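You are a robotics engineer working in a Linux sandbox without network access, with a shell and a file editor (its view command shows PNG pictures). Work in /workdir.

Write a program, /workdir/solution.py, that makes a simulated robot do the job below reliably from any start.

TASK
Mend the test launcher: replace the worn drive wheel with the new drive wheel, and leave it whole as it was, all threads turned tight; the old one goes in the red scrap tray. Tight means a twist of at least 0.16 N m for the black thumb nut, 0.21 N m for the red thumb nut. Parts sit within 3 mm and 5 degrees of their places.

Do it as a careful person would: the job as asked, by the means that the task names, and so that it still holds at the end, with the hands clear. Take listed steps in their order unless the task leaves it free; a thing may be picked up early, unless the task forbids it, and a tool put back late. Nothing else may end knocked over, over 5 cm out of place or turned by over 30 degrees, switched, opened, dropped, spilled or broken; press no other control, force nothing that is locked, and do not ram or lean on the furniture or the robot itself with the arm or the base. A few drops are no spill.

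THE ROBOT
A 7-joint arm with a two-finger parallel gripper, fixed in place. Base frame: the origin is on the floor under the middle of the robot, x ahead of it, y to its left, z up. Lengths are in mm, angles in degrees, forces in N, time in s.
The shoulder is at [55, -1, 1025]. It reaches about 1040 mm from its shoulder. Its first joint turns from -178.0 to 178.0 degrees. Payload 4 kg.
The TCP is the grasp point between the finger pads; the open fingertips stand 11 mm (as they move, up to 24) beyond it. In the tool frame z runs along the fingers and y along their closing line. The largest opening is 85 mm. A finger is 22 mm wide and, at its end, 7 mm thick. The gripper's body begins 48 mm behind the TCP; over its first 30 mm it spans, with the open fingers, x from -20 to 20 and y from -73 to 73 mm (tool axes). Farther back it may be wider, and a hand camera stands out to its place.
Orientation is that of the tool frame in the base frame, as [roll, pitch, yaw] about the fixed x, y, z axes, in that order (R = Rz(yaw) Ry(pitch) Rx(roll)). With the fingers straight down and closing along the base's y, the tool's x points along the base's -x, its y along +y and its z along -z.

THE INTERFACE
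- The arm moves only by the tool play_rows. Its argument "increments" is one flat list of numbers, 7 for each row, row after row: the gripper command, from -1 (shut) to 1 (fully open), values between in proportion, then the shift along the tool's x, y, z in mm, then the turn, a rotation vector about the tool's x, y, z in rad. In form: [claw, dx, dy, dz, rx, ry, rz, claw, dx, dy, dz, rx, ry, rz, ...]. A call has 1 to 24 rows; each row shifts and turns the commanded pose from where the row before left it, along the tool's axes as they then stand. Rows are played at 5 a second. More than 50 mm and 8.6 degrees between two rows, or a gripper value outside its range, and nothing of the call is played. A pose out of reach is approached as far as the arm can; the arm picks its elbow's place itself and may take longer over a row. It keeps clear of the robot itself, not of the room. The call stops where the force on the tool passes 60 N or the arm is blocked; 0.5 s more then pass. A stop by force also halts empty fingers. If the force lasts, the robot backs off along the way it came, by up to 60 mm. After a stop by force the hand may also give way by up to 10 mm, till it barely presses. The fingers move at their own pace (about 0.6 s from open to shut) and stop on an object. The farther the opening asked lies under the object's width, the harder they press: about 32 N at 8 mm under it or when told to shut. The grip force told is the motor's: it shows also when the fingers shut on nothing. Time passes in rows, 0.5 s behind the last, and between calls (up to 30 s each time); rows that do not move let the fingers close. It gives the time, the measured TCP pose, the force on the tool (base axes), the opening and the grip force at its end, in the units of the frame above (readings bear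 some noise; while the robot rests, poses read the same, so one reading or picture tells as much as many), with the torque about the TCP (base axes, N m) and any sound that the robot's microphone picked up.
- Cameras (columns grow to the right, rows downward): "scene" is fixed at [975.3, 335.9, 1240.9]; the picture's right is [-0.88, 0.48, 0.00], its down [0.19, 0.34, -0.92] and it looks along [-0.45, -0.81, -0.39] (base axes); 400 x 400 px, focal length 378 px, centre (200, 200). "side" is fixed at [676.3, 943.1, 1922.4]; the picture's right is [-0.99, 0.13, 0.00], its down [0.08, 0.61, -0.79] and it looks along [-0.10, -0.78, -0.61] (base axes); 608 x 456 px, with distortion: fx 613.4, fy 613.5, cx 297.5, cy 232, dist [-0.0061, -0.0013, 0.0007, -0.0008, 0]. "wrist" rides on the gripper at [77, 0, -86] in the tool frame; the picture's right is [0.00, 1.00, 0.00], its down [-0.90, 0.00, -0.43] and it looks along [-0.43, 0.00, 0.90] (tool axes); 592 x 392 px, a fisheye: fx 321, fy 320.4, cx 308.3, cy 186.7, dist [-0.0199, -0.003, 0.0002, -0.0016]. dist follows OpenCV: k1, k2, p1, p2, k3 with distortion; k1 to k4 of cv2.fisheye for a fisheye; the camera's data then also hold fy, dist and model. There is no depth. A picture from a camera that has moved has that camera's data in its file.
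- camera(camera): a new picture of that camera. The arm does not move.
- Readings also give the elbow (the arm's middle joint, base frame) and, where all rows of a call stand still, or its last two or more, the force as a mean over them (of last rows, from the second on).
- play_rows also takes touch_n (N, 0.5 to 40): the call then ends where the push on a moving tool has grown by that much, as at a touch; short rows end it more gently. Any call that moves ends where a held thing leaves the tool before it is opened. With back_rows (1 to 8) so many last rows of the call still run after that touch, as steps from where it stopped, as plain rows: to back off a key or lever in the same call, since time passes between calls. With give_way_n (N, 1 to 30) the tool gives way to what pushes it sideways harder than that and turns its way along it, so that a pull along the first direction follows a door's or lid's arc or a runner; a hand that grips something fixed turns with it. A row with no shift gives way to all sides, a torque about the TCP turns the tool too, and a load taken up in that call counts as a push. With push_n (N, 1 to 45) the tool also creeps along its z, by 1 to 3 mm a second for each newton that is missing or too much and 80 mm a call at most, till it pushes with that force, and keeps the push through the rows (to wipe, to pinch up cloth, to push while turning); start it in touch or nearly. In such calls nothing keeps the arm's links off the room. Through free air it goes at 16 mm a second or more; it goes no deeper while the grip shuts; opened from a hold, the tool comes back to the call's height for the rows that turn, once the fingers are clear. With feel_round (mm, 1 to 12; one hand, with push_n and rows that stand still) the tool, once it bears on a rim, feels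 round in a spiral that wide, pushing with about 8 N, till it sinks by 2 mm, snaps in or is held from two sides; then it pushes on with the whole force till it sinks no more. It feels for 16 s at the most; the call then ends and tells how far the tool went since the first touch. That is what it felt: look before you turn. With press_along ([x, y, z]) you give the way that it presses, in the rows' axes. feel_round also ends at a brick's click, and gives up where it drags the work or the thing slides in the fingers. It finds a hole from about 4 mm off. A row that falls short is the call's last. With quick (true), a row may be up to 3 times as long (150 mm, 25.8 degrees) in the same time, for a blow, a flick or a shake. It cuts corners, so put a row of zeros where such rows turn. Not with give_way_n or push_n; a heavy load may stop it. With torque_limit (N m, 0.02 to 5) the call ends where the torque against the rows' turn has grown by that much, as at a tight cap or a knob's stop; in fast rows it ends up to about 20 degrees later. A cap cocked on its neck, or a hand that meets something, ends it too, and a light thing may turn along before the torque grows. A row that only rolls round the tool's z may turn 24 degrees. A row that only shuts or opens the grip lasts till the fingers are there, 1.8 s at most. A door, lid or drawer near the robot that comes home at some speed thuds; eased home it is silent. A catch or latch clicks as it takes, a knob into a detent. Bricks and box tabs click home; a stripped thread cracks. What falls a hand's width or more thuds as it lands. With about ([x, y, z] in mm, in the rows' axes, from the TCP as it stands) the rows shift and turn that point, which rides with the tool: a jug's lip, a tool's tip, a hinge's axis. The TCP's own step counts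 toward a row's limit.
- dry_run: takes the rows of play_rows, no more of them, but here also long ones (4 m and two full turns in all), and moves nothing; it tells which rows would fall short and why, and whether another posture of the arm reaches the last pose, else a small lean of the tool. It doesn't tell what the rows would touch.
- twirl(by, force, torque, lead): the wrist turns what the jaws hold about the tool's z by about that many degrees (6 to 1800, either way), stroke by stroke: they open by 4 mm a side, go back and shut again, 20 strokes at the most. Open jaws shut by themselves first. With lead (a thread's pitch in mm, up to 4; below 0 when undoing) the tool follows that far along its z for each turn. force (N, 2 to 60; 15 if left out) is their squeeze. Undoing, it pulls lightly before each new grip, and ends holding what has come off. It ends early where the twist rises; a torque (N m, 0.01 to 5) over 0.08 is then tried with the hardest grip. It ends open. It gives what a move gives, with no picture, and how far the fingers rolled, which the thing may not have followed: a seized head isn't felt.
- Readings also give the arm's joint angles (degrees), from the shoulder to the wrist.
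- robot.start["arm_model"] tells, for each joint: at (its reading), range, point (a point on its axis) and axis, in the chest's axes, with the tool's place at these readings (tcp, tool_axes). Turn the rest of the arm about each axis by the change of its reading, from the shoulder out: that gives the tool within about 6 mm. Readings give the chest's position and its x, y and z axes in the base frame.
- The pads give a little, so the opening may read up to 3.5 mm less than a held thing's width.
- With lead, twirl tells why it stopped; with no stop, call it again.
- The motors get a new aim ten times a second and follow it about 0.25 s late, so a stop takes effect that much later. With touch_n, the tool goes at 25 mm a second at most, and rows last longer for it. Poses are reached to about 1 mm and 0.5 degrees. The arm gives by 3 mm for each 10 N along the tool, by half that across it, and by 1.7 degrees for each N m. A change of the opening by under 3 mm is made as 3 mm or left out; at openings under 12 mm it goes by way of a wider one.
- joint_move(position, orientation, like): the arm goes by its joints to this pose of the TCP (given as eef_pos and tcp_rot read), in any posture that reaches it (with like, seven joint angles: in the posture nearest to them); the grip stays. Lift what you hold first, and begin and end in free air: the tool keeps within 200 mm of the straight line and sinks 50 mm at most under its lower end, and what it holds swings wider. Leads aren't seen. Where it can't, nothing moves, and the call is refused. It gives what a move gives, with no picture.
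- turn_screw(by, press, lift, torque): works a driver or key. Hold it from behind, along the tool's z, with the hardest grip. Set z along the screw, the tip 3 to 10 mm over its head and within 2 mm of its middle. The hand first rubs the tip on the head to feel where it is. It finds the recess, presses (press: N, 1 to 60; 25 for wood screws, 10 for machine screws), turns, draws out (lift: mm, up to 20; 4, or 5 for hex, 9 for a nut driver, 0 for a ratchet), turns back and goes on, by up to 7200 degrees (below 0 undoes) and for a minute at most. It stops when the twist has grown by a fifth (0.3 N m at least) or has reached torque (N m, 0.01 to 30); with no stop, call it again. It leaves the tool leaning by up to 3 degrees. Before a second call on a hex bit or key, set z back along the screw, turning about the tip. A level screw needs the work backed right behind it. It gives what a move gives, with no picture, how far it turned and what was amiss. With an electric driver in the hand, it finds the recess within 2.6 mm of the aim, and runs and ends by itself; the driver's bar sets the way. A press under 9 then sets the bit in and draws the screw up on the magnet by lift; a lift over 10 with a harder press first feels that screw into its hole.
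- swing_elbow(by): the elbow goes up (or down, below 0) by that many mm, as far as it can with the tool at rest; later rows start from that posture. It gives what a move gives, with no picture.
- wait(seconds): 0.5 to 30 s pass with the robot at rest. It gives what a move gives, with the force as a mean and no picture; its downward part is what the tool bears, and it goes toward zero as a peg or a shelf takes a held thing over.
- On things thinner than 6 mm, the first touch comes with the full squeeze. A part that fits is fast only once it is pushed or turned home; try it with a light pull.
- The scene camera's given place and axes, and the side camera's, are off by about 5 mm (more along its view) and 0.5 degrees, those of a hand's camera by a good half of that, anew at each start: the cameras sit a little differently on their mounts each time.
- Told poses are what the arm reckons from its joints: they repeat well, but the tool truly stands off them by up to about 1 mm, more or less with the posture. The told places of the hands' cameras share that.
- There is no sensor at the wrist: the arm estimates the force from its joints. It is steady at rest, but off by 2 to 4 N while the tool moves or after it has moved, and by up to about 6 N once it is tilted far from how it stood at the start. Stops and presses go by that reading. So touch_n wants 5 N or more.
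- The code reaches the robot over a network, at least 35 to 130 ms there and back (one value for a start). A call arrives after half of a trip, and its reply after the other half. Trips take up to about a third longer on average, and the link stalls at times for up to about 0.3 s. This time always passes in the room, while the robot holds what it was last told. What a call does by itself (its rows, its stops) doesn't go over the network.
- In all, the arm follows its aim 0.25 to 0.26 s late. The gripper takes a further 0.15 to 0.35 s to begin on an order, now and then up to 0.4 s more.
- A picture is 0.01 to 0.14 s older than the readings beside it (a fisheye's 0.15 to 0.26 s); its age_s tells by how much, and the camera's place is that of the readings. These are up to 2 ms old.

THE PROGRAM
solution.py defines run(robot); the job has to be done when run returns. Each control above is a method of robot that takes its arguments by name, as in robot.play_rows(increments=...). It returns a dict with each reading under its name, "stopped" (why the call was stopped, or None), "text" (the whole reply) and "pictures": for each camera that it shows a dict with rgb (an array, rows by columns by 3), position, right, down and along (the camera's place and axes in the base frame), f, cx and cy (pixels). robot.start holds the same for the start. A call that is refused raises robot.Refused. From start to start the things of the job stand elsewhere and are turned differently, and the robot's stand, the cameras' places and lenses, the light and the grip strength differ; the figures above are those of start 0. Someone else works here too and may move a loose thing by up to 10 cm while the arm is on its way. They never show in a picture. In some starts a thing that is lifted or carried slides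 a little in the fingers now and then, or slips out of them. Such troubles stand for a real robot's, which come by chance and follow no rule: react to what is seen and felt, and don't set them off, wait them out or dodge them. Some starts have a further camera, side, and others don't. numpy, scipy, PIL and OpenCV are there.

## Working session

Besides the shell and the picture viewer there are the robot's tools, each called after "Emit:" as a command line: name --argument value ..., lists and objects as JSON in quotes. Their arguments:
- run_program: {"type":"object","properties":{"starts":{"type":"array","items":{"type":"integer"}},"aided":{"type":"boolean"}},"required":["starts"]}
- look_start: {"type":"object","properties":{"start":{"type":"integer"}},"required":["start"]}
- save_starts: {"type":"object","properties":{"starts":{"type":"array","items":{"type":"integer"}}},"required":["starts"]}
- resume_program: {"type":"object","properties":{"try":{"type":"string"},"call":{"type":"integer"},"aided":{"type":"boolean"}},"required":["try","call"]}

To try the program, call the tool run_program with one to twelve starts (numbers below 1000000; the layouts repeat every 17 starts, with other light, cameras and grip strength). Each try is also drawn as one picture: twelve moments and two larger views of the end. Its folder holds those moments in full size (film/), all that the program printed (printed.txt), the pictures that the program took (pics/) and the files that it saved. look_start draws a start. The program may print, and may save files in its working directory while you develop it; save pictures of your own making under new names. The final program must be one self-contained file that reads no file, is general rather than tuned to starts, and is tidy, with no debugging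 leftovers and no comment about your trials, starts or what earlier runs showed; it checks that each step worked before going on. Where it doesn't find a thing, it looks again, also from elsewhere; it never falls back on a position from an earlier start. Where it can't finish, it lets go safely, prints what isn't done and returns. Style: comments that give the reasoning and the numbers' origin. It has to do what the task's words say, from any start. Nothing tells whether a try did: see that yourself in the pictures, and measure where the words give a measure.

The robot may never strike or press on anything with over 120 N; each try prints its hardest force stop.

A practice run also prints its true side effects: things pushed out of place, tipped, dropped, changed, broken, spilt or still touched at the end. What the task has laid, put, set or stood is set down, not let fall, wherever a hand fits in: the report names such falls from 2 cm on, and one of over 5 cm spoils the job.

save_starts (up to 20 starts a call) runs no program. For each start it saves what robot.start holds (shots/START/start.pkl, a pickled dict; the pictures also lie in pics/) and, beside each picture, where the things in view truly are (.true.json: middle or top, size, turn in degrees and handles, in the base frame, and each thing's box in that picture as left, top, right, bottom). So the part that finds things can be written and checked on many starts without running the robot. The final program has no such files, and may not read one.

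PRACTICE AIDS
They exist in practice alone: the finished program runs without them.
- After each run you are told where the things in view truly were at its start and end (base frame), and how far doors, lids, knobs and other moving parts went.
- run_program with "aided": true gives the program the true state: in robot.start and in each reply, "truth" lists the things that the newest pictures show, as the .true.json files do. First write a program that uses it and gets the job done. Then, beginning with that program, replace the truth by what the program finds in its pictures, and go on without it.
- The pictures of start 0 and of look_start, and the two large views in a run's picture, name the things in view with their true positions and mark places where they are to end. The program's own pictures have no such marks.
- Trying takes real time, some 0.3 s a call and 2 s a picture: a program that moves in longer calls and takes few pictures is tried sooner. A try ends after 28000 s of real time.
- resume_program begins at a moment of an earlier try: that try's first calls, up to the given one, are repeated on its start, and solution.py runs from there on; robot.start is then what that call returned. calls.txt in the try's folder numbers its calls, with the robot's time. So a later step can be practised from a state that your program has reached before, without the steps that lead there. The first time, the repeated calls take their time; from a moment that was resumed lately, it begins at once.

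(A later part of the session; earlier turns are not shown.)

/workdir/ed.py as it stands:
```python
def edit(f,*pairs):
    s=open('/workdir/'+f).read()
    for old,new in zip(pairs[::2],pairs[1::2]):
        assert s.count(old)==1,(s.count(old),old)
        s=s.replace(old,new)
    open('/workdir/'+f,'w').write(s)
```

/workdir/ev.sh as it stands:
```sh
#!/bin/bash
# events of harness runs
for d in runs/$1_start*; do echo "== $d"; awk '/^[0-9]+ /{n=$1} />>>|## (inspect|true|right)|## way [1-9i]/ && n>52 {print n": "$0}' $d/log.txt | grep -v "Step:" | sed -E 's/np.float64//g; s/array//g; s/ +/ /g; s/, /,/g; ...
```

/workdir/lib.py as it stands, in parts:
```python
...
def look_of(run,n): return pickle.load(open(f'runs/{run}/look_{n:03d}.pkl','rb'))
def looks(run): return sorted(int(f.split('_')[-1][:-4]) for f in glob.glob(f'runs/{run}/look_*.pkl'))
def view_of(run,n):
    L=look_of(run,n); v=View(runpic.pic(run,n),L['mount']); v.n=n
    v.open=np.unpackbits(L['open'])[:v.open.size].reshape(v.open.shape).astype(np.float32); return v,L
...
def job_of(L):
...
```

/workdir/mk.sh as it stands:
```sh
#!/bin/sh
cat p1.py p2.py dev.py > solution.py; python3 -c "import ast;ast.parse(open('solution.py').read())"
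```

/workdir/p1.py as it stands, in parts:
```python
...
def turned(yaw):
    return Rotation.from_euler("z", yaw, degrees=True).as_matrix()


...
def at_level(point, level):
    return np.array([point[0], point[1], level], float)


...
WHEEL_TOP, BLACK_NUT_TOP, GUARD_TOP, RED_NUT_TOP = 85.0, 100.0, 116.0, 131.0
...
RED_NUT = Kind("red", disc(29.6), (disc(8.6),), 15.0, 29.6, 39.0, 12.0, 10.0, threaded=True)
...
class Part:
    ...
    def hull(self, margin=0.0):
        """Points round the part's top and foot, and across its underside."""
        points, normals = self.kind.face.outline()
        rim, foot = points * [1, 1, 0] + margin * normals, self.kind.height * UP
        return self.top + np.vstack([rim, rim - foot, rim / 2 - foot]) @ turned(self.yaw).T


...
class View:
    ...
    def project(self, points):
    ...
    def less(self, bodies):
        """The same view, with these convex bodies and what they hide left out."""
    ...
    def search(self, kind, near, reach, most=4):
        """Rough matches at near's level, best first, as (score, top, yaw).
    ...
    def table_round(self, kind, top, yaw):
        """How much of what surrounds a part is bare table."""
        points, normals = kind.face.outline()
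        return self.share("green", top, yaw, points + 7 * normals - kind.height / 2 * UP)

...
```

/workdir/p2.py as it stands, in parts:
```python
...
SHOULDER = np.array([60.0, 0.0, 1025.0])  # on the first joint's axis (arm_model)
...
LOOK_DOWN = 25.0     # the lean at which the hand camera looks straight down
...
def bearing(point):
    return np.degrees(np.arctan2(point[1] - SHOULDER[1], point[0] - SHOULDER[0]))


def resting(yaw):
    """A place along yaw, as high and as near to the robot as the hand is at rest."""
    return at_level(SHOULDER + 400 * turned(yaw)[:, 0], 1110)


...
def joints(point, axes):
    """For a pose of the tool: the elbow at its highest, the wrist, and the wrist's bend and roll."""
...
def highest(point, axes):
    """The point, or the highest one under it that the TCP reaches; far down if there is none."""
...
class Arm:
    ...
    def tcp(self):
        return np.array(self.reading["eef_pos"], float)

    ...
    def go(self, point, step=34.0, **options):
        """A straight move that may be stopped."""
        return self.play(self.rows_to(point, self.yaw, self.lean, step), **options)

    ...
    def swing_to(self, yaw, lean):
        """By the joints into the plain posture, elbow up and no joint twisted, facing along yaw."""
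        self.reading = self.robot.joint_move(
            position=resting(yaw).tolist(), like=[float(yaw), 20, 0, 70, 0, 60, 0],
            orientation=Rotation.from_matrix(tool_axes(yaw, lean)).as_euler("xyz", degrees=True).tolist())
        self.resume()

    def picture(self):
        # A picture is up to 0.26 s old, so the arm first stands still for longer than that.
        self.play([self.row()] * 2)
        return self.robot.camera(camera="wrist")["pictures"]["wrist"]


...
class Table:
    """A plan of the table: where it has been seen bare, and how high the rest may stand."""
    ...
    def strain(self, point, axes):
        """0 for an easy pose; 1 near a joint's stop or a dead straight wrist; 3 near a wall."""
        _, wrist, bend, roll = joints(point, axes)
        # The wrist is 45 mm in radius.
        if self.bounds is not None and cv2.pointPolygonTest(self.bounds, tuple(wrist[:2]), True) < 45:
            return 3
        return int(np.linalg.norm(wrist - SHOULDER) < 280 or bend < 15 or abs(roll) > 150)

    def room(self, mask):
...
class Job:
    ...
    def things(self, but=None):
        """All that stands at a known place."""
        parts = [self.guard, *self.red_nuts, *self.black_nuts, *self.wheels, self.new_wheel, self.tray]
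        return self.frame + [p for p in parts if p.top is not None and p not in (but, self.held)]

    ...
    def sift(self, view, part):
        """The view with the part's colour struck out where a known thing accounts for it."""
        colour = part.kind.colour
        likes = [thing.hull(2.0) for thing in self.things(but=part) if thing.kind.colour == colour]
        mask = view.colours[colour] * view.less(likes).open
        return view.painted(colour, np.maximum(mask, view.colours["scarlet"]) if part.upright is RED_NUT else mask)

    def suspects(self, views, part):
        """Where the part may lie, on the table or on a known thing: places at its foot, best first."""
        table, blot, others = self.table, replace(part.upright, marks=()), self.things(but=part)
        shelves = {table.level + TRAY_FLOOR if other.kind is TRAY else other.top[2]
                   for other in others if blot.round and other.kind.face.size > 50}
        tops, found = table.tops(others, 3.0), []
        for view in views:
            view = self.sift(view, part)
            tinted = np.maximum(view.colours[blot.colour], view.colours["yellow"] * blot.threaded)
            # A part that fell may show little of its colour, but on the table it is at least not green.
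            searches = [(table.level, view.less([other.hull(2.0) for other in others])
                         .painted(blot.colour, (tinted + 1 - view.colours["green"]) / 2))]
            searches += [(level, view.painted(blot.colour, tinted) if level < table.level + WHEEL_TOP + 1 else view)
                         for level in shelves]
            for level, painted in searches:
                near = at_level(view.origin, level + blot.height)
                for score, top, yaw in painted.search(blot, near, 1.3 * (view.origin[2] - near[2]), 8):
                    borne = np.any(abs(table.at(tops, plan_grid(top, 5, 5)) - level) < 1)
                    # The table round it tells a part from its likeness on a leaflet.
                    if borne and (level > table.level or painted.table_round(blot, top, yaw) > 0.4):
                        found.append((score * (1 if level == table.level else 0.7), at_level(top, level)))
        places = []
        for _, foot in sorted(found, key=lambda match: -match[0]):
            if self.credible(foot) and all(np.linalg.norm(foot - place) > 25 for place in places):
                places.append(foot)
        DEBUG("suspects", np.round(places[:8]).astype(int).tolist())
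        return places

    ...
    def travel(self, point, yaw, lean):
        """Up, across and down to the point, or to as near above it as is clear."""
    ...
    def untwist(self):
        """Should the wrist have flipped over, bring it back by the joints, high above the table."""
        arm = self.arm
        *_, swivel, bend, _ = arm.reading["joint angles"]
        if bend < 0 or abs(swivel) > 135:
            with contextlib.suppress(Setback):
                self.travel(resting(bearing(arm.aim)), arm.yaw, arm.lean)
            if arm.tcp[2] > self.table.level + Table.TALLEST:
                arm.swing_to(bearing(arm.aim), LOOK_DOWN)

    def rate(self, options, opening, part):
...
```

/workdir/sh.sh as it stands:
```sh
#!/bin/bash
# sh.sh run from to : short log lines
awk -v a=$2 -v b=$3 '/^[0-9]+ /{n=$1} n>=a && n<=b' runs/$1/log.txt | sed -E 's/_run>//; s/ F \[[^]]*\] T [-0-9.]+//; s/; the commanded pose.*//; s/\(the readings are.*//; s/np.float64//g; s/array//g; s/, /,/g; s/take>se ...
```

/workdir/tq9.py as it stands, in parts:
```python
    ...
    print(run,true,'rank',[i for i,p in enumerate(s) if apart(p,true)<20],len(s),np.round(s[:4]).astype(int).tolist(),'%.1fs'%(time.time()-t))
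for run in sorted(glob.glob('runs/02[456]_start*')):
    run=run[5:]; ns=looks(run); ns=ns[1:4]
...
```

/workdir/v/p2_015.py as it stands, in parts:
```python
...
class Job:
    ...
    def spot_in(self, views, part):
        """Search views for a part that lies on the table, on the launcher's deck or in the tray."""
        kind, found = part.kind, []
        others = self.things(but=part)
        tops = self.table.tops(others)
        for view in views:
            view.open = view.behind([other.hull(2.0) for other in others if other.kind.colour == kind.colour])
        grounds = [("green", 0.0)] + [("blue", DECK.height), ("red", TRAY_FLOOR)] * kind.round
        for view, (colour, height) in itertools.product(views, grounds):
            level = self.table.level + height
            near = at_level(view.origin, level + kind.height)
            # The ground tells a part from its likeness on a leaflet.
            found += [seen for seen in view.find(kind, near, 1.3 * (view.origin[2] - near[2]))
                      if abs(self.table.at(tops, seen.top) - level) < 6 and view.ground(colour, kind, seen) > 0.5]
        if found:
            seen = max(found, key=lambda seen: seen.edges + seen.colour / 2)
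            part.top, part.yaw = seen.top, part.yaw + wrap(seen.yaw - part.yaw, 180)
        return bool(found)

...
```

```bash
cd /workdir && python3 - <<'E'
from ed import edit
edit('p2.py',
'''        """The view with the part's colour struck out where a known thing accounts for it."""
        colour = part.kind.colour
        likes = [thing.hull(2.0) for thing in self.things(but=part) if thing.kind.colour == colour]
        mask = view.colours[colour] * view.less(likes).open
        return view.painted(colour, np.maximum(mask, view.colours["scarlet"]) if part.upright is RED_NUT else mask)
''','''        """The view with one mask for the part's colours, less what known things account for."""
        brass, scarlet = ["yellow"] * part.kind.threaded, ["scarlet"] * (part.upright is RED_NUT)
        masks = [view.colours[colour] * view.less([thing.hull(3.0) for thing in self.things(but=part)
                                                   if thing.kind.colour == colour]).open
                 for colour in (part.kind.colour, *brass, *scarlet)]
        return view.painted(part.kind.colour, np.max(masks, axis=0))
''',
'''            tinted = np.maximum(view.colours[blot.colour], view.colours["yellow"] * blot.threaded)
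            # A part that fell may show little of its colour, but on the table it is at least not green.
            searches = [(table.level, view.less([other.hull(2.0) for other in others])
                         .painted(blot.colour, (tinted + 1 - view.colours["green"]) / 2))]
            searches += [(level, view.painted(blot.colour, tinted) if level < table.level + WHEEL_TOP + 1 else view)
                         for level in shelves]
            for level, painted in searches:
''','''            # A part that fell may show little of its colour, but on the table it is at least not green.
            on_table = view.less([other.hull(2.0) for other in others]).painted(
                blot.colour, (view.colours[blot.colour] + 1 - view.colours["green"]) / 2)
            for level, painted in [(table.level, on_table)] + [(shelf, view) for shelf in shelves]:
''')
E
sed -i "s/^for run in sorted(glob.glob('runs\/02\[456\]_start\*')):/for run in sorted(glob.glob('runs\/02[45]_start*')):/" tq9.py; python3 tq9.py
```

```text
026_start5 [400, -474] rank [0] 4 [[399, -474, 739], [865, -27, 739], [959, 81, 739], [961, -89, 739]] 1.6s
026_start3 [279, -395] rank [0, 1] 7 [[281, -393, 738], [295, -388, 793], [685, 1, 738], [895, -208, 738]] 1.8s
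026_start1 [675, -132] rank [] 5 [[390, -517, 762], [425, -482, 745], [794, -29, 740], [890, 82, 740]] 1.6s
026_start12 [537, -393] rank [0] 7 [[536, -390, 740], [501, -287, 744], [321, -586, 745], [689, -134, 740]] 1.5s
025_start1 [662, -219] rank [3] 6 [[389, -516, 761], [424, -481, 744], [794, -28, 739], [665, -220, 743]] 1.5s
025_start3 [197, -544] rank [0] 10 [[197, -543, 738], [386, -373, 823], [211, -529, 760], [687, 4, 738]] 1.7s
025_start0 [460, -355] rank [0] 11 [[460, -354, 740], [566, -408, 825], [862, -33, 740], [1071, -246, 740]] 1.7s
025_start5 [343, -449] rank [0] 8 [[342, -450, 740], [563, -413, 825], [862, -33, 740], [1071, -242, 740]] 1.7s
025_start0 [510, -587] rank [0] 11 [[509, -586, 740], [685, -290, 770], [690, -287, 745], [723, -253, 770]] 1.2s
025_start12 [0, 0] rank [] 6 [[393, -516, 825], [684, -141, 740], [896, -353, 740], [784, -25, 740]] 1.7s
025_start9 [0, 0] rank [] 3 [[653, -98, 739], [746, 13, 739], [749, -160, 739]] 1.5s
025_start0 [490, -301] rank [0] 15 [[491, -305, 740], [414, -383, 740], [467, -323, 740], [432, -365, 740]] 1.5s
024 101 [0] 6 [0] 13 | 024 109 [0] 5 [0] 5 | 024 110 [0] 4 [0] 6 | 024 4 [0] 4 [0] 8 | 025 0 [0] 8 [0] 11 | 025 1 [0] 4 [0] 7 | 025 12 [0] 5 [0] 11 | 025 14 [0] 6 [0] 13 | 025 3 [0] 6 [0] 12 | 025 5 [0] 7 [0] 11 | 025 7 [0] 4 [0] 5 | 025 9 [0] 4 [0] 11 | 
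```

```bash
cd /workdir && python3 - <<'E'
from ed import edit
edit('p2.py',
'''        brass, scarlet = ["yellow"] * part.kind.threaded, ["scarlet"] * (part.upright is RED_NUT)
        masks = [view.colours[colour] * view.less([thing.hull(3.0) for thing in self.things(but=part)
                                                   if thing.kind.colour == colour]).open
                 for colour in (part.kind.colour, *brass, *scarlet)]
        return view.painted(part.kind.colour, np.max(masks, axis=0))
''','''        others = self.things(but=part)
        known = {part.kind.colour: [other for other in others if other.kind.colour == part.kind.colour]}
        if part.kind.threaded:
            known["yellow"] = [other for other in others if other is self.guard]  # for its brass collar
        if part.upright is RED_NUT:
            known["scarlet"] = [other for other in others if other.upright is RED_NUT]  # it shows in the tray
        masks = [view.colours[colour] * view.less([like.hull(3.0) for like in likes]).open
                 for colour, likes in known.items()]
        return view.painted(part.kind.colour, np.max(masks, axis=0))
''')
E
cat > tq10.py <<'E'
from lib import *
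run='026_start1'; ns=[n for n in looks(run) if n>94][:3]; j=job_of(look_of(run,ns[-1])); part=Part('x',RED_NUT); ims=[]
for n in ns:
    v=j.sift(view_of(run,n)[0],part); true=np.array([675,-132,758.8])
    print(n,v.search(replace(RED_NUT,marks=()),true,25))
    p=v.project(true); c=cv2.getRectSubPix(np.dstack([v.colours['red'],v.open,v.colours['scarlet']]),(100,100),tuple(map(float,p)))
    ims+=[np.uint8(cv2.resize(c,(200,200))*255),cv2.resize(cv2.getRectSubPix(np.asarray(v.picture['rgb']),(100,100),tuple(map(float,p))),(200,200))]
cv2.imwrite('v/m.png',np.hstack(ims)[...,::-1])
E
python3 tq10.py
```

```text
98 [(np.float32(0.30926004), array([ 667.6 , -141.87,  758.8 ]), 0.0)]
101 [(np.float32(0.34080297), array([ 679.93, -139.4 ,  758.8 ]), 0.0), (np.float32(0.31291366), array([ 667.6, -124.6,  758.8]), 0.0)]
104 [(np.float32(0.35375032), array([ 675.  , -144.33,  758.8 ]), 0.0)]
```

View /workdir/v/m.png

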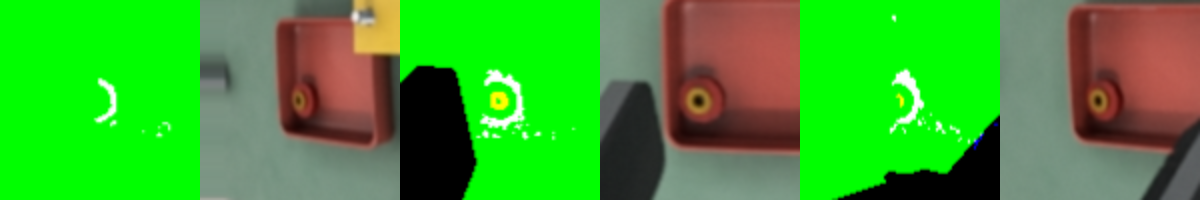

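```bash
cd /workdir && python3 - <<'E'
from ed import edit
edit('p2.py',
'''        known = {part.kind.colour: [other for other in others if other.kind.colour == part.kind.colour]}
        if part.kind.threaded:
            known["yellow"] = [other for other in others if other is self.guard]  # for its brass collar
''','''        brass = ["yellow", "orange"] * part.kind.threaded
        known = {colour: [other for other in others if other.kind.colour == colour]
                 for colour in (part.kind.colour, *brass)}
''')
E
sed -i "/^for run in sorted(glob.glob('runs\/02\[45\]_start\*')):/,\$d" tq9.py; python3 tq9.py
```

```text
026_start5 [400, -474] rank [0] 4 [[399, -474, 739], [865, -27, 739], [959, 81, 739], [961, -89, 739]] 1.7s
026_start3 [279, -395] rank [0, 1] 8 [[281, -393, 738], [295, -388, 793], [685, 1, 738], [895, -208, 738]] 1.8s
026_start1 [675, -132] rank [0] 4 [[678, -135, 744], [794, -29, 740], [890, 82, 740], [890, -91, 740]] 1.6s
026_start12 [537, -393] rank [0] 6 [[536, -390, 740], [501, -287, 744], [689, -134, 740], [783, -25, 740]] 1.6s
025_start1 [662, -219] rank [0] 4 [[665, -220, 743], [794, -28, 739], [890, 83, 739], [890, -89, 739]] 1.6s
025_start3 [197, -544] rank [0] 11 [[197, -543, 738], [386, -373, 823], [211, -529, 760], [687, 4, 738]] 1.7s
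025_start0 [460, -355] rank [0] 11 [[460, -354, 740], [566, -408, 825], [862, -33, 740], [1071, -246, 740]] 1.7s
025_start5 [343, -449] rank [0] 8 [[342, -450, 740], [563, -413, 825], [862, -33, 740], [1071, -242, 740]] 1.7s
025_start0 [510, -587] rank [0] 8 [[509, -586, 740], [864, -29, 740], [960, 82, 740], [686, -645, 740]] 1.2s
025_start12 [0, 0] rank [] 7 [[393, -516, 825], [684, -141, 740], [896, -353, 740], [494, -407, 795]] 1.7s
025_start9 [0, 0] rank [] 3 [[653, -98, 739], [746, 13, 739], [749, -160, 739]] 1.5s
025_start0 [490, -301] rank [0] 15 [[491, -305, 740], [414, -383, 740], [467, -323, 740], [432, -365, 740]] 1.5s
```

```bash
cd /workdir; cat p1.py p2.py dev.py e5.py > solution.py; python3 -c "import ast;ast.parse(open('solution.py').read())"
```

```text
(no output)
```

Emit:
run_program --starts '[1,3,5,12,2,6,10,11]' --aided true

```text
start 1: the program ran to its end; ended at 1305 s after 578 calls; force stops 0; side effects: none; picture: runs/027_start1/film.png
truly, at the start (base frame, mm): wheel guard middle [523.0, -382.0, 860.0], turned -135.0 degrees; drive wheel middle [552.0, -353.0, 814.0], turned -135.0 degrees; drive wheel middle [353.0, -525.0, 751.0], turned 78.0 degrees; black thumb nut middle [552.0, -353.0, 833.0], turned -135.0 degrees; red thumb nut middle [594.0, -311.0, 863.0], turned -135.0 degrees; black thumb nut middle [494.0, -411.0, 833.0], turned -135.0 degrees; red thumb nut middle [452.0, -453.0, 863.0], turned -135.0 degrees; worn drive wheel middle [494.0, -411.0, 814.0], turned -135.0 degrees; red scrap tray top [658.0, -177.0, 743.0], turned -135.0 degrees
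truly, at the end (base frame, mm): wheel guard middle [522.0, -382.0, 860.0], turned -135.0 degrees; drive wheel middle [552.0, -353.0, 814.0], turned -135.0 degrees; drive wheel middle [494.0, -411.0, 814.0], turned 123.0 degrees; black thumb nut middle [552.0, -353.0, 833.0], turned -135.0 degrees; red thumb nut middle [594.0, -311.0, 863.0], turned -111.0 degrees; black thumb nut middle [494.0, -411.0, 833.0], turned 80.0 degrees; red thumb nut middle [452.0, -453.0, 863.0], turned -172.0 degrees; worn drive wheel middle [658.0, -177.0, 755.0], turned 165.0 degrees; red scrap tray top [658.0, -177.0, 743.0], turned -135.0 degrees; leaflet middle [603.0, -578.0, 873.0], turned -126.0 degrees
Step: find the launcher, the new wheel and the tray.
Step: take off the red nuts and the guard.
Trying again: the part slipped out.
Step: take the worn wheel off and put it in the tray.
Step: fit the new wheel and tighten the black nuts.
Trying again: LET FALL black nut at [ 497. -407.  906.].
Step: fit the guard and tighten the red nuts.
Done: the new wheel is in, the launcher is whole and tight, the worn wheel is in the tray.

start 3: the program ran to its end; ended at 670 s after 312 calls; force stops 0; side effects: shaft nut on the floor; picture: runs/027_start3/film.png
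truly, at the start (base frame, mm): wheel guard middle [417.0, -346.0, 860.0], turned -135.0 degrees; drive wheel middle [446.0, -317.0, 814.0], turned -135.0 degrees; drive wheel middle [247.0, -522.0, 751.0], turned 170.0 degrees; red thumb nut middle [488.0, -276.0, 863.0], turned -135.0 degrees; red thumb nut middle [346.0, -417.0, 863.0], turned -135.0 degrees; worn drive wheel middle [388.0, -375.0, 814.0], turned -135.0 degrees; red scrap tray top [552.0, -141.0, 743.0], turned -135.0 degrees; scrap tray middle [552.0, -141.0, 755.0], turned -135.0 degrees
truly, at the end (base frame, mm): wheel guard middle [513.0, -443.0, 752.0], turned -135.0 degrees; drive wheel middle [446.0, -317.0, 814.0], turned -135.0 degrees; drive wheel middle [247.0, -522.0, 751.0], turned 170.0 degrees; black thumb nut middle [446.0, -317.0, 833.0], turned -135.0 degrees; red thumb nut middle [346.0, -230.0, 747.0], turned -141.0 degrees; red thumb nut middle [266.0, -315.0, 747.0], turned -128.0 degrees; worn drive wheel middle [388.0, -375.0, 814.0], turned -135.0 degrees; red scrap tray top [552.0, -141.0, 743.0], turned -135.0 degrees; scrap tray middle [552.0, -141.0, 755.0], turned -135.0 degrees
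Step: find the launcher, the new wheel and the tray.
Step: take off the red nuts and the guard.
Step: take the worn wheel off and put it in the tray.
Trying again: LET FALL black nut at [ 236. -383.  839.].
Trying again: LET FALL black nut at [ 295. -443.  901.].
Trying again: the arm fell short.
Trying again: the arm fell short.
Trying again: the arm fell short.
Trying again: the arm fell short.
Trying again: the arm fell short.
Trying again: the arm fell short.
Not done: take the worn wheel off and put it in the tray, and all that follows it (it kept going wrong).

start 5: the program ran to its end; ended at 997 s after 555 calls; force stops 0; side effects: none; picture: runs/027_start5/film.png
truly, at the start (base frame, mm): wheel guard middle [594.0, -382.0, 860.0], turned -135.0 degrees; drive wheel middle [623.0, -353.0, 814.0], turned -135.0 degrees; drive wheel middle [404.0, -522.0, 751.0], turned -166.0 degrees; black thumb nut middle [623.0, -353.0, 833.0], turned -135.0 degrees; red thumb nut middle [665.0, -311.0, 863.0], turned -135.0 degrees; black thumb nut middle [565.0, -411.0, 833.0], turned -135.0 degrees; red thumb nut middle [523.0, -453.0, 863.0], turned -135.0 degrees; worn drive wheel middle [565.0, -411.0, 814.0], turned -135.0 degrees; red scrap tray top [728.0, -251.0, 745.0], turned -25.0 degrees
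truly, at the end (base frame, mm): wheel guard middle [493.0, -299.0, 752.0], turned -135.0 degrees; drive wheel middle [623.0, -353.0, 814.0], turned -135.0 degrees; drive wheel middle [404.0, -522.0, 751.0], turned -166.0 degrees; black thumb nut middle [623.0, -353.0, 833.0], turned -135.0 degrees; red thumb nut middle [706.0, -109.0, 747.0], turned 158.0 degrees; black thumb nut middle [314.0, -494.0, 747.0], turned 158.0 degrees; red thumb nut middle [362.0, -438.0, 747.0], turned -160.0 degrees; worn drive wheel middle [580.0, -354.0, 825.0], turned -81.0 degrees; red scrap tray top [728.0, -251.0, 745.0], turned -25.0 degrees; used frame middle [890.0, -20.0, 757.0], turned 15.0 degrees; used cork middle [865.0, -27.0, 753.0], turned 15.0 degrees; used frame middle [936.0, 65.0, 757.0], turned -150.0 degrees; used cork middle [961.0, -91.0, 753.0], turned -85.0 degrees; used cork middle [958.0, 78.0, 753.0], turned -150.0 degrees; used frame middle [963.0, -117.0, 757.0], turned -85.0 degrees; scrap tray middle [728.0, -251.0, 757.0], turned -25.0 degrees
Step: find the launcher, the new wheel and the tray.
Step: take off the red nuts and the guard.
Step: take the worn wheel off and put it in the tray.
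Trying again: LET FALL worn wheel at [ 641. -337.  909.].
Trying again: the worn wheel is not to be seen.
Trying again: the worn wheel is not to be seen.
Trying again: the worn wheel is not to be seen.
Trying again: the worn wheel is not to be seen.
Trying again: the worn wheel is not to be seen.
Trying again: the worn wheel is not to be seen.
Trying again: the worn wheel is not to be seen.
Not done: take the worn wheel off and put it in the tray, and all that follows it (it kept going wrong).

start 12: the program ran to its end; ended at 1451 s after 680 calls; force stops 0; side effects: none; picture: runs/027_start12/film.png
truly, at the start (base frame, mm): wheel guard middle [417.0, -488.0, 860.0], turned -135.0 degrees; drive wheel middle [446.0, -459.0, 814.0], turned -135.0 degrees; drive wheel middle [568.0, -467.0, 751.0], turned -156.0 degrees; black thumb nut middle [446.0, -459.0, 833.0], turned -135.0 degrees; red thumb nut middle [488.0, -417.0, 863.0], turned -135.0 degrees; black thumb nut middle [388.0, -517.0, 833.0], turned -135.0 degrees; red thumb nut middle [346.0, -559.0, 863.0], turned -135.0 degrees; worn drive wheel middle [388.0, -517.0, 814.0], turned -135.0 degrees; red scrap tray top [551.0, -283.0, 743.0], turned -135.0 degrees; scrap tray middle [551.0, -283.0, 755.0], turned -135.0 degrees; used cork middle [688.0, -133.0, 753.0], turned 15.0 degrees; used frame middle [714.0, -126.0, 757.0], turned 15.0 degrees
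truly, at the end (base frame, mm): wheel guard middle [418.0, -488.0, 860.0], turned -135.0 degrees; drive wheel middle [446.0, -459.0, 814.0], turned -135.0 degrees; drive wheel middle [388.0, -517.0, 814.0], turned -156.0 degrees; black thumb nut middle [446.0, -459.0, 833.0], turned -135.0 degrees; red thumb nut middle [488.0, -417.0, 863.0], turned 159.0 degrees; black thumb nut middle [388.0, -517.0, 833.0], turned -99.0 degrees; red thumb nut middle [346.0, -559.0, 863.0], turned -146.0 degrees; worn drive wheel middle [551.0, -282.0, 755.0], turned 135.0 degrees; red scrap tray top [552.0, -283.0, 743.0], turned -135.0 degrees; leaflet middle [661.0, -668.0, 873.0], turned -130.0 degrees
Step: find the launcher, the new wheel and the tray.
Step: take off the red nuts and the guard.
Trying again: LET FALL red nut at [ 605. -388.  856.].
Trying again: LET FALL red nut at [ 698. -220.  819.].
Trying again: LET FALL red nut at [ 640. -354.  789.].
Step: take the worn wheel off and put it in the tray.
Step: fit the new wheel and tighten the black nuts.
Step: fit the guard and tighten the red nuts.
Done: the new wheel is in, the launcher is whole and tight, the worn wheel is in the tray.

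start 2: the program ran to its end; ended at 1358 s after 577 calls; force stops 0; side effects: none; picture: runs/027_start2/film.png
truly, at the start (base frame, mm): wheel guard middle [488.0, -488.0, 860.0], turned -135.0 degrees; drive wheel middle [517.0, -459.0, 814.0], turned -135.0 degrees; drive wheel middle [281.0, -554.0, 751.0], turned 163.0 degrees; black thumb nut middle [517.0, -459.0, 833.0], turned -135.0 degrees; red thumb nut middle [559.0, -417.0, 863.0], turned -135.0 degrees; black thumb nut middle [459.0, -517.0, 833.0], turned -135.0 degrees; red thumb nut middle [417.0, -559.0, 863.0], turned -135.0 degrees; worn drive wheel middle [459.0, -517.0, 814.0], turned -135.0 degrees; red scrap tray top [634.0, -383.0, 747.0], turned 135.0 degrees; scrap tray middle [635.0, -382.0, 759.0], turned 135.0 degrees; used cork middle [759.0, -133.0, 753.0], turned 15.0 degrees
truly, at the end (base frame, mm): wheel guard middle [488.0, -487.0, 860.0], turned -135.0 degrees; drive wheel middle [517.0, -459.0, 814.0], turned -135.0 degrees; drive wheel middle [459.0, -517.0, 814.0], turned 162.0 degrees; black thumb nut middle [517.0, -459.0, 833.0], turned -135.0 degrees; red thumb nut middle [559.0, -417.0, 863.0], turned 165.0 degrees; black thumb nut middle [459.0, -517.0, 833.0], turned -160.0 degrees; red thumb nut middle [417.0, -559.0, 863.0], turned -122.0 degrees; worn drive wheel middle [635.0, -384.0, 759.0], turned -75.0 degrees; red scrap tray top [634.0, -383.0, 747.0], turned 135.0 degrees; scrap tray middle [635.0, -382.0, 759.0], turned 135.0 degrees; leaflet middle [774.0, -605.0, 873.0], turned -152.0 degrees
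Step: find the launcher, the new wheel and the tray.
Step: take off the red nuts and the guard.
Step: take the worn wheel off and put it in the tray.
Step: fit the new wheel and tighten the black nuts.
Step: fit the guard and tighten the red nuts.
Done: the new wheel is in, the launcher is whole and tight, the worn wheel is in the tray.

start 6: the program ran to its end; ended at 1313 s after 549 calls; force stops 0; side effects: none; picture: runs/027_start6/film.png
truly, at the start (base frame, mm): wheel guard middle [453.0, -311.0, 860.0], turned -135.0 degrees; drive wheel middle [482.0, -282.0, 814.0], turned -135.0 degrees; drive wheel middle [231.0, -505.0, 751.0], turned -148.0 degrees; black thumb nut middle [482.0, -282.0, 833.0], turned -135.0 degrees; red thumb nut middle [523.0, -240.0, 863.0], turned -135.0 degrees; black thumb nut middle [424.0, -340.0, 833.0], turned -135.0 degrees; red thumb nut middle [382.0, -382.0, 863.0], turned -135.0 degrees; worn drive wheel middle [424.0, -340.0, 814.0], turned -135.0 degrees; red scrap tray top [587.0, -106.0, 743.0], turned -135.0 degrees
truly, at the end (base frame, mm): 
Step: find the launcher, the new wheel and the tray.
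Step: take off the red nuts and the guard.
Step: take the worn wheel off and put it in the tray.
Step: fit the new wheel and tighten the black nuts.
Trying again: stopped in row 8: the held thing left the tool; the commanded pose is now the measured one.
Step: fit the guard and tighten the red nuts.
Done: the new wheel is in, the launcher is whole and tight, the worn wheel is in the tray.

start 10: the program ran to its end; ended at 1324 s after 597 calls; force stops 0; side effects: none; picture: runs/027_start10/film.png
truly, at the start (base frame, mm): wheel guard middle [452.0, -382.0, 860.0], turned -135.0 degrees; drive wheel middle [481.0, -353.0, 814.0], turned -135.0 degrees; drive wheel middle [262.0, -421.0, 751.0], turned -177.0 degrees; black thumb nut middle [481.0, -353.0, 833.0], turned -135.0 degrees; red thumb nut middle [523.0, -311.0, 863.0], turned -135.0 degrees; black thumb nut middle [423.0, -411.0, 833.0], turned -135.0 degrees; red thumb nut middle [382.0, -453.0, 863.0], turned -135.0 degrees; worn drive wheel middle [423.0, -411.0, 814.0], turned -135.0 degrees; red scrap tray top [587.0, -177.0, 743.0], turned -135.0 degrees
truly, at the end (base frame, mm): wheel guard middle [454.0, -382.0, 860.0], turned -135.0 degrees; drive wheel middle [481.0, -353.0, 814.0], turned -135.0 degrees; drive wheel middle [423.0, -411.0, 814.0], turned -177.0 degrees; black thumb nut middle [481.0, -353.0, 833.0], turned -135.0 degrees; red thumb nut middle [523.0, -311.0, 863.0], turned -149.0 degrees; black thumb nut middle [423.0, -411.0, 833.0], turned -148.0 degrees; red thumb nut middle [382.0, -453.0, 863.0], turned 158.0 degrees; worn drive wheel middle [586.0, -176.0, 755.0], turned 150.0 degrees; red scrap tray top [587.0, -177.0, 743.0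], turned -135.0 degrees; leaflet middle [596.0, -647.0, 873.0], turned -152.0 degrees
Step: find the launcher, the new wheel and the tray.
Step: take off the red nuts and the guard.
Trying again: LET FALL guard at [ 451. -382.  919.].
Step: take the worn wheel off and put it in the tray.
Step: fit the new wheel and tighten the black nuts.
Step: fit the guard and tighten the red nuts.
Trying again: LET FALL guard at [ 472. -404.  918.].
Done: the new wheel is in, the launcher is whole and tight, the worn wheel is in the tray.

start 11: the program ran to its end; ended at 1380 s after 746 calls; force stops 0; side effects: none; picture: runs/027_start11/film.png
truly, at the start (base frame, mm): wheel guard middle [523.0, -453.0, 860.0], turned -135.0 degrees; drive wheel middle [552.0, -424.0, 814.0], turned -135.0 degrees; drive wheel middle [357.0, -475.0, 751.0], turned 130.0 degrees; red thumb nut middle [594.0, -382.0, 863.0], turned -135.0 degrees; black thumb nut middle [494.0, -482.0, 833.0], turned -135.0 degrees; red thumb nut middle [452.0, -523.0, 863.0], turned -135.0 degrees; worn drive wheel middle [494.0, -482.0, 814.0], turned -135.0 degrees; red scrap tray top [658.0, -248.0, 743.0], turned -135.0 degrees
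truly, at the end (base frame, mm): wheel guard middle [189.0, -35.0, 58.0], turned -81.0 degrees; drive wheel middle [552.0, -424.0, 814.0], turned -135.0 degrees; drive wheel middle [494.0, -482.0, 814.0], turned 123.0 degrees; black thumb nut middle [552.0, -424.0, 833.0], turned -134.0 degrees; red thumb nut middle [361.0, -569.0, 747.0], turned 144.0 degrees; black thumb nut middle [494.0, -482.0, 833.0], turned -126.0 degrees; red thumb nut middle [292.0, -544.0, 747.0], turned -137.0 degrees; worn drive wheel middle [657.0, -247.0, 755.0], turned 150.0 degrees; red scrap tray top [658.0, -248.0, 743.0], turned -135.0 degrees; leaflet middle [635.0, -747.0, 873.0], turned -153.0 degrees
Step: find the launcher, the new wheel and the tray.
Step: take off the red nuts and the guard.
Step: take the worn wheel off and put it in the tray.
Step: fit the new wheel and tighten the black nuts.
Trying again: LET FALL new wheel at [ 493. -482.  877.].
Trying again: the new wheel has shifted in the fingers.
Step: fit the guard and tighten the red nuts.
Trying again: LET FALL guard at [ 524. -453.  927.].
Trying again: the guard is not to be seen.
Trying again: the guard is not to be seen.
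Trying again: the guard is not to be seen.
Trying again: the guard is not to be seen.
Trying again: the guard is not to be seen.
Trying again: the guard is not to be seen.
Trying again: the guard is not to be seen.
Not done: fit the guard and tighten the red nuts, and all that follows it (it kept going wrong).
```

```bash
cd /workdir; n=$(awk '/^[0-9]+ /{n=$1} /LET FALL guard/{print n}' runs/027_start11/log.txt); ./sh.sh 027_start11 $((n-4)) $((n+3)) 230 | grep -v "## "; grep -E "^$((n-2)) |^$((n-1)) |^$n " runs/027_start11/log.txt | grep -o "heard.*"; n=$(awk '/^[0-9]+ /{n=$1} /fell short/{print n; exit}' runs/027_start3/log.txt); ./sh.sh 027_start3 $((n-12)) $((n+8)) 200 | cut -c1-200 | grep -v -E "camera|>look"; ./ev.sh 027 400 > v/ev.txt;  grep -h "## drag" runs/027*/log.txt
```

```text
450 t928 put_on>take>lift>play_rows 3 {'touch_n': 30} p [450.9,-326.1,782.9] r [180,0,-135] el [347,-123,1307] j [-22,47,30,93,-30,48,-71] op 14.0  
451 t929 put_on>carry_over>travel>play_rows 2  p [450.1,-325.9,841.1] r [180,0,-135] el [325,-105,1335] j [-20,42,33,91,-26,55,-74] op 14.0  
452 t931 put_on>carry_over>travel>play_rows 5  p [523.8,-453.0,927.3] r [180,0,-135] el [345,-198,1263] j [-34,55,33,44,-26,86,-79] op 30.0  
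453 t932 put_on>carry_over>travel>play_rows 3  p [523.8,-453.0,927.3] r [180,0,-135] el [345,-197,1264] j [-34,55,33,45,-26,86,-79] op 30.0  heard: thud
454 t933 put_on>carry_over>travel>play_rows 1  p [523.8,-453.0,927.4] r [180,0,-135] el [345,-197,1264] j [-34,55,33,45,-26,86,-79] op 0.0  
>>> Trying again: LET FALL guard at [ 524. -453.  927.].
455 t934 jaws>play_rows 1  p [523.8,-453.0,927.4] r [180,0,-135] el [345,-197,1264] j [-34,55,33,45,-26,86,-79] op 20.0  
456 t938 put_on>locate>look_from>travel>play_rows 14  p [381.7,-552.1,1044.8] r [-180,-25,-45] el [166,-179,1391] j [-58,29,10,73,-16,56,27] op 85.2  
457 t939 put_on>locate>look_from>look>play_rows 2  p [381.8,-552.0,1044.5] r [-180,-25,-45] el [166,-179,1391] j [-58,29,10,73,-16,56,27] op 85.2  
heard: thud
288 t640 remove>locate><genexpr>>inspect>travel>play_rows 1  p [318.7,-186.4,906.0] r [-180,-25,60] el [127,-131,1419] j [-61,20,-4,117,-25,57,133] op 85.2  
   ## inspect 290 black nut [ 333.84 -157.24  737.86] [None,None,None]
   ## way 0 34
291 t643 remove>locate><genexpr>>inspect>travel>play_rows 1  p [318.7,-186.7,909.9] r [-180,-25,60] el [125,-128,1420] j [-61,20,-4,117,-25,57,133] op 85.2  
292 t648 remove>locate><genexpr>>inspect>travel>play_rows 24  p [284.7,-232.7,915.8] r [180,-25,-104] el [246,144,1374] j [-145,-33,-95,128,-20,36,-43] op 85.2  
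293 t651 remove>locate><genexpr>>inspect>travel>play_rows 9  p [271.7,-250.1,866.6] r [-180,-25,-166] el [411,84,1241] j [-169,-58,-97,111,-36,68,-81] op 85.2  
294 t652 remove>locate><genexpr>>inspect>travel>lift_elbow swing_elbow {'by': 200} p [270.9,-249.7,866.5] r [-180,-25,-165] el [354,41,1324] j [-175,-44,-117,111,-18,58,-100] op 85.2  
295 t653 remove>locate><genexpr>>inspect>travel>play_rows 1  p [270.9,-249.9,863.1] r [-180,-25,-165] el [356,40,1321] j [-175,-44,-117,111,-19,57,-100] op 85.2  
   ## inspect 297 black nut [ 237.64 -258.38  737.86] [None,None,None]
   ## way 0 15
298 t656 remove>locate><genexpr>>inspect>travel>play_rows 1  p [270.9,-250.2,870.5] r [-180,-25,-165] el [353,42,1325] j [-175,-44,-116,111,-18,58,-100] op 85.2  
299 t657 remove>locate><genexpr>>inspect>travel>lift_elbow swing_elbow {'by': 200} p [271.2,-249.7,870.0] r [-180,-25,-165] el [353,42,1324] j [-175,-44,-116,111,-18,58,-100] op 85.2  
300 t658 remove>locate><genexpr>>inspect>travel>play_rows 14  p [271.2,-250.3,881.2] r [-180,-3,-165] el [384,38,1290] j [-175,-50,-89,120,-51,70,-56] op 85.2  
>>> Trying again: the arm fell short.
   ## suspects []
   ## way 0 19
>>> Trying again: the arm fell short.
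   ## suspects []
   ## way 0 19
>>> Trying again: the arm fell short.
   ## suspects []
   ## way 0 18
>>> Trying again: the arm fell short.
   ## suspects []
   ## way 0 18
>>> Trying again: the arm fell short.
   ## suspects []
   ## way 0 18
   ## drag [ 511.57 -449.99  746.96] [ 28. -32.   0.] 0
```

```bash
cd /workdir && python3 - <<'E'
import re,glob,numpy as np
for f in sorted(glob.glob('runs/02[4-7]*/log.txt')):
    J=np.array([[float(x) for x in m.split(',')] for m in re.findall(r' j \[([^]]*)\]',open(f).read())])[2:]
    print(f[5:-8].replace('_start',':'),'j2',int(J[:,1].min()),'j3',int(abs(J[:,2]).max()),'j5',int(abs(J[:,4]).max()),'j6',int(J[:,5].min()),int(J[:,5].max()),'j7',int(abs(J[:,6]).max()),end=' | ')
E
awk '/027_start12$/{f=1;print;next} /^==/{f=0} f' v/ev.txt | head -24; grep -l "## drag" runs/027*/log.txt
```

```text
024:101 j2 26 j3 36 j5 31 j6 45 104 j7 121 | 024:109 j2 26 j3 34 j5 29 j6 19 106 j7 114 | 024:110 j2 13 j3 44 j5 37 j6 6 100 j7 124 | 024:4 j2 13 j3 37 j5 28 j6 17 106 j7 126 | 025:0 j2 26 j3 55 j5 68 j6 27 111 j7 134 | 025:1 j2 8 j3 66 j5 30 j6 17 98 j7 86 | 025:12 j2 9 j3 70 j5 35 j6 19 107 j7 145 | 025:14 j2 0 j3 76 j5 32 j6 22 85 j7 111 | 025:3 j2 7 j3 56 j5 35 j6 10 85 j7 103 | 025:5 j2 26 j3 58 j5 45 j6 19 108 j7 112 | 025:7 j2 26 j3 37 j5 31 j6 19 106 j7 109 | 025:9 j2 1 j3 74 j5 41 j6 44 92 j7 123 | 026:0 j2 26 j3 47 j5 35 j6 32 108 j7 116 | 026:1 j2 20 j3 31 j5 25 j6 18 87 j7 87 | 026:12 j2 20 j3 43 j5 20 j6 47 93 j7 102 | 026:13 j2 13 j3 50 j5 36 j6 24 96 j7 132 | 026:14 j2 13 j3 44 j5 34 j6 19 104 j7 121 | 026:3 j2 -6 j3 82 j5 51 j6 10 86 j7 136 | 026:5 j2 15 j3 60 j5 28 j6 19 101 j7 90 | 026:9 j2 2 j3 70 j5 38 j6 27 82 j7 130 | 027:1 j2 19 j3 51 j5 40 j6 15 100 j7 132 | 027:10 j2 12 j3 40 j5 29 j6 10 93 j7 121 | 027:11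 j2 14 j3 69 j5 40 j6 15 93 j7 139 | 027:12 j2 20 j3 66 j5 57 j6 24 104 j7 121 | 027:2 j2 26 j3 56 j5 34 j6 22 104 j7 128 | 027:3 j2 -58 j3 117 j5 51 j6 10 92 j7 146 | 027:5 j2 16 j3 59 j5 46 j6 20 100 j7 92 | 027:6 j2 8 j3 58 j5 55 j6 9 85 j7 121 | == runs/027_start12
95: >>> LET FALL red nut at [ 605. -388. 856.].
109: true red [682.0,-477.0,754.0] yaw -125.0 tilt 90
109: inspect 109 red nut [ 679.06 -476.6 739.76] [None,[ 679.8,-476.5,769.4]),145,0.64,0.97),None]
123: right red nut 2 tipped False middle [-3.24 0. 20.09] opening 27.8
127: >>> LET FALL red nut at [ 698. -220. 819.].
140: inspect 140 red nut [ 686.01 -250.81 739.76] [[ 688.5,-248. ,749.8]),0,0.74,1.0),None,[ 688.5,-248.1,754.8]),0,0.72,1.0)]
149: right red nut 3 tipped True middle [ 6.06 0. 23.98] opening 27.8
161: true red [656.0,-322.0,754.0] yaw 150.0 tilt 90
161: inspect 161 red nut [ 656.79 -320.7 739.76] [None,[ 657.3,-320.6,769.4]),60,0.65,0.98),None]
175: right red nut 2 tipped False middle [-0.15 -0. 17.24] opening 27.8
186: true red [620.0,-386.0,754.0] yaw 150.0 tilt 90
186: inspect 186 red nut [ 621.48 -383.81 739.76] [None,[ 621.2,-383.7,769.4]),60,0.64,0.96),None]
197: right red nut 2 tipped True middle [-4.55 -0. 19.4 ] opening 27.8
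201: >>> LET FALL red nut at [ 640. -354. 789.].
216: true red [629.0,-371.0,747.0] yaw -166.0 tilt 0
216: inspect 216 red nut [ 629.03 -371.74 739.76] [None,None,[ 628.7,-371.3,754.8]),0,0.7,1.0)]
678: >>> Done: the new wheel is in,the launcher is whole and tight,the worn wheel is in the tray.
runs/027_start10/log.txt
```

```bash
cd /workdir && grep -h "swing_to" runs/02[47]*/log.txt | grep -o " j \[[^]]*\]" | sort | uniq -c | sort -rn | head -4; python3 - <<'E'
from ed import edit
edit('p2.py',
'''        """0 for an easy pose; 1 near a joint's stop or a dead straight wrist; 3 near a wall."""
        _, wrist, bend, roll = joints(point, axes)
''','''        """0 for an easy pose; 3 near a wall; 1 near a joint's stop, or where two joints line up."""
        elbow, wrist, bend, roll = joints(point, axes)
''',
'''        return int(np.linalg.norm(wrist - SHOULDER) < 280 or bend < 15 or abs(roll) > 150)
''','''        forward = (elbow - SHOULDER) @ turned(bearing(wrist))[:, 0]
        return int(np.linalg.norm(wrist - SHOULDER) < 280 or forward < 90 or bend < 15 or abs(roll) > 150)
''',
'''        """Should the wrist have flipped over, bring it back by the joints, high above the table."""
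        arm = self.arm
        *_, swivel, bend, _ = arm.reading["joint angles"]
        if bend < 0 or abs(swivel) > 135:
            with contextlib.suppress(Setback):
                self.travel(resting(bearing(arm.aim)), arm.yaw, arm.lean)
            if arm.tcp[2] > self.table.level + Table.TALLEST:
                arm.swing_to(bearing(arm.aim), LOOK_DOWN)
''','''        """Should the shoulder or the wrist have flipped over, undo that by the joints, high up."""
        arm, safe = self.arm, self.table.level + Table.TALLEST
        _, shoulder, upper_roll, _, lower_roll, wrist, _ = arm.reading["joint angles"]
        if shoulder < -25 or wrist < 0 or abs(upper_roll) > 100 or abs(lower_roll) > 135:
            arm.go(highest(at_level(arm.aim, safe + 50), arm.axes))
            if arm.tcp[2] < safe:
                with contextlib.suppress(Setback):
                    self.travel(resting(bearing(arm.aim)), arm.yaw, arm.lean)
            if arm.tcp[2] > safe:
                arm.swing_to(bearing(arm.aim), LOOK_DOWN)
''',
'painted.table_round(blot, top, yaw) > 0.4)','painted.table_round(blot, top, yaw) > 0.6)')
E
python3 tq9.py | cut -c1-60
```

```text
      1  j [-77, -14, -18, 119, -15, 35, 15]
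      1  j [-75, -14, -18, 119, -15, 35, 16]
      1  j [-75, -14, -18, 119, -14, 35, 14]
      1  j [-70, -14, -17, 119, -14, 35, 15]
026_start5 [400, -474] rank [0] 3 [[399, -474, 739], [865, -
026_start3 [279, -395] rank [0, 1] 5 [[281, -393, 738], [295
026_start1 [675, -132] rank [0] 2 [[678, -135, 744], [794, -
026_start12 [537, -393] rank [0] 5 [[536, -390, 740], [501, 
025_start1 [662, -219] rank [0] 4 [[665, -220, 743], [794, -
025_start3 [197, -544] rank [0] 8 [[197, -543, 738], [386, -
025_start0 [460, -355] rank [0] 10 [[460, -354, 740], [566, 
025_start5 [343, -449] rank [0] 7 [[342, -450, 740], [563, -
025_start0 [510, -587] rank [0] 7 [[509, -586, 740], [864, -
025_start12 [0, 0] rank [] 5 [[393, -516, 825], [684, -141, 
025_start9 [0, 0] rank [] 3 [[653, -98, 739], [746, 13, 739]
025_start0 [490, -301] rank [0] 15 [[491, -305, 740], [414, 
```

```bash
cd /workdir; cp p1.py v/p1_028.py; cp p2.py v/p2_028.py; ./mk.sh
```

```text
(no output)
```

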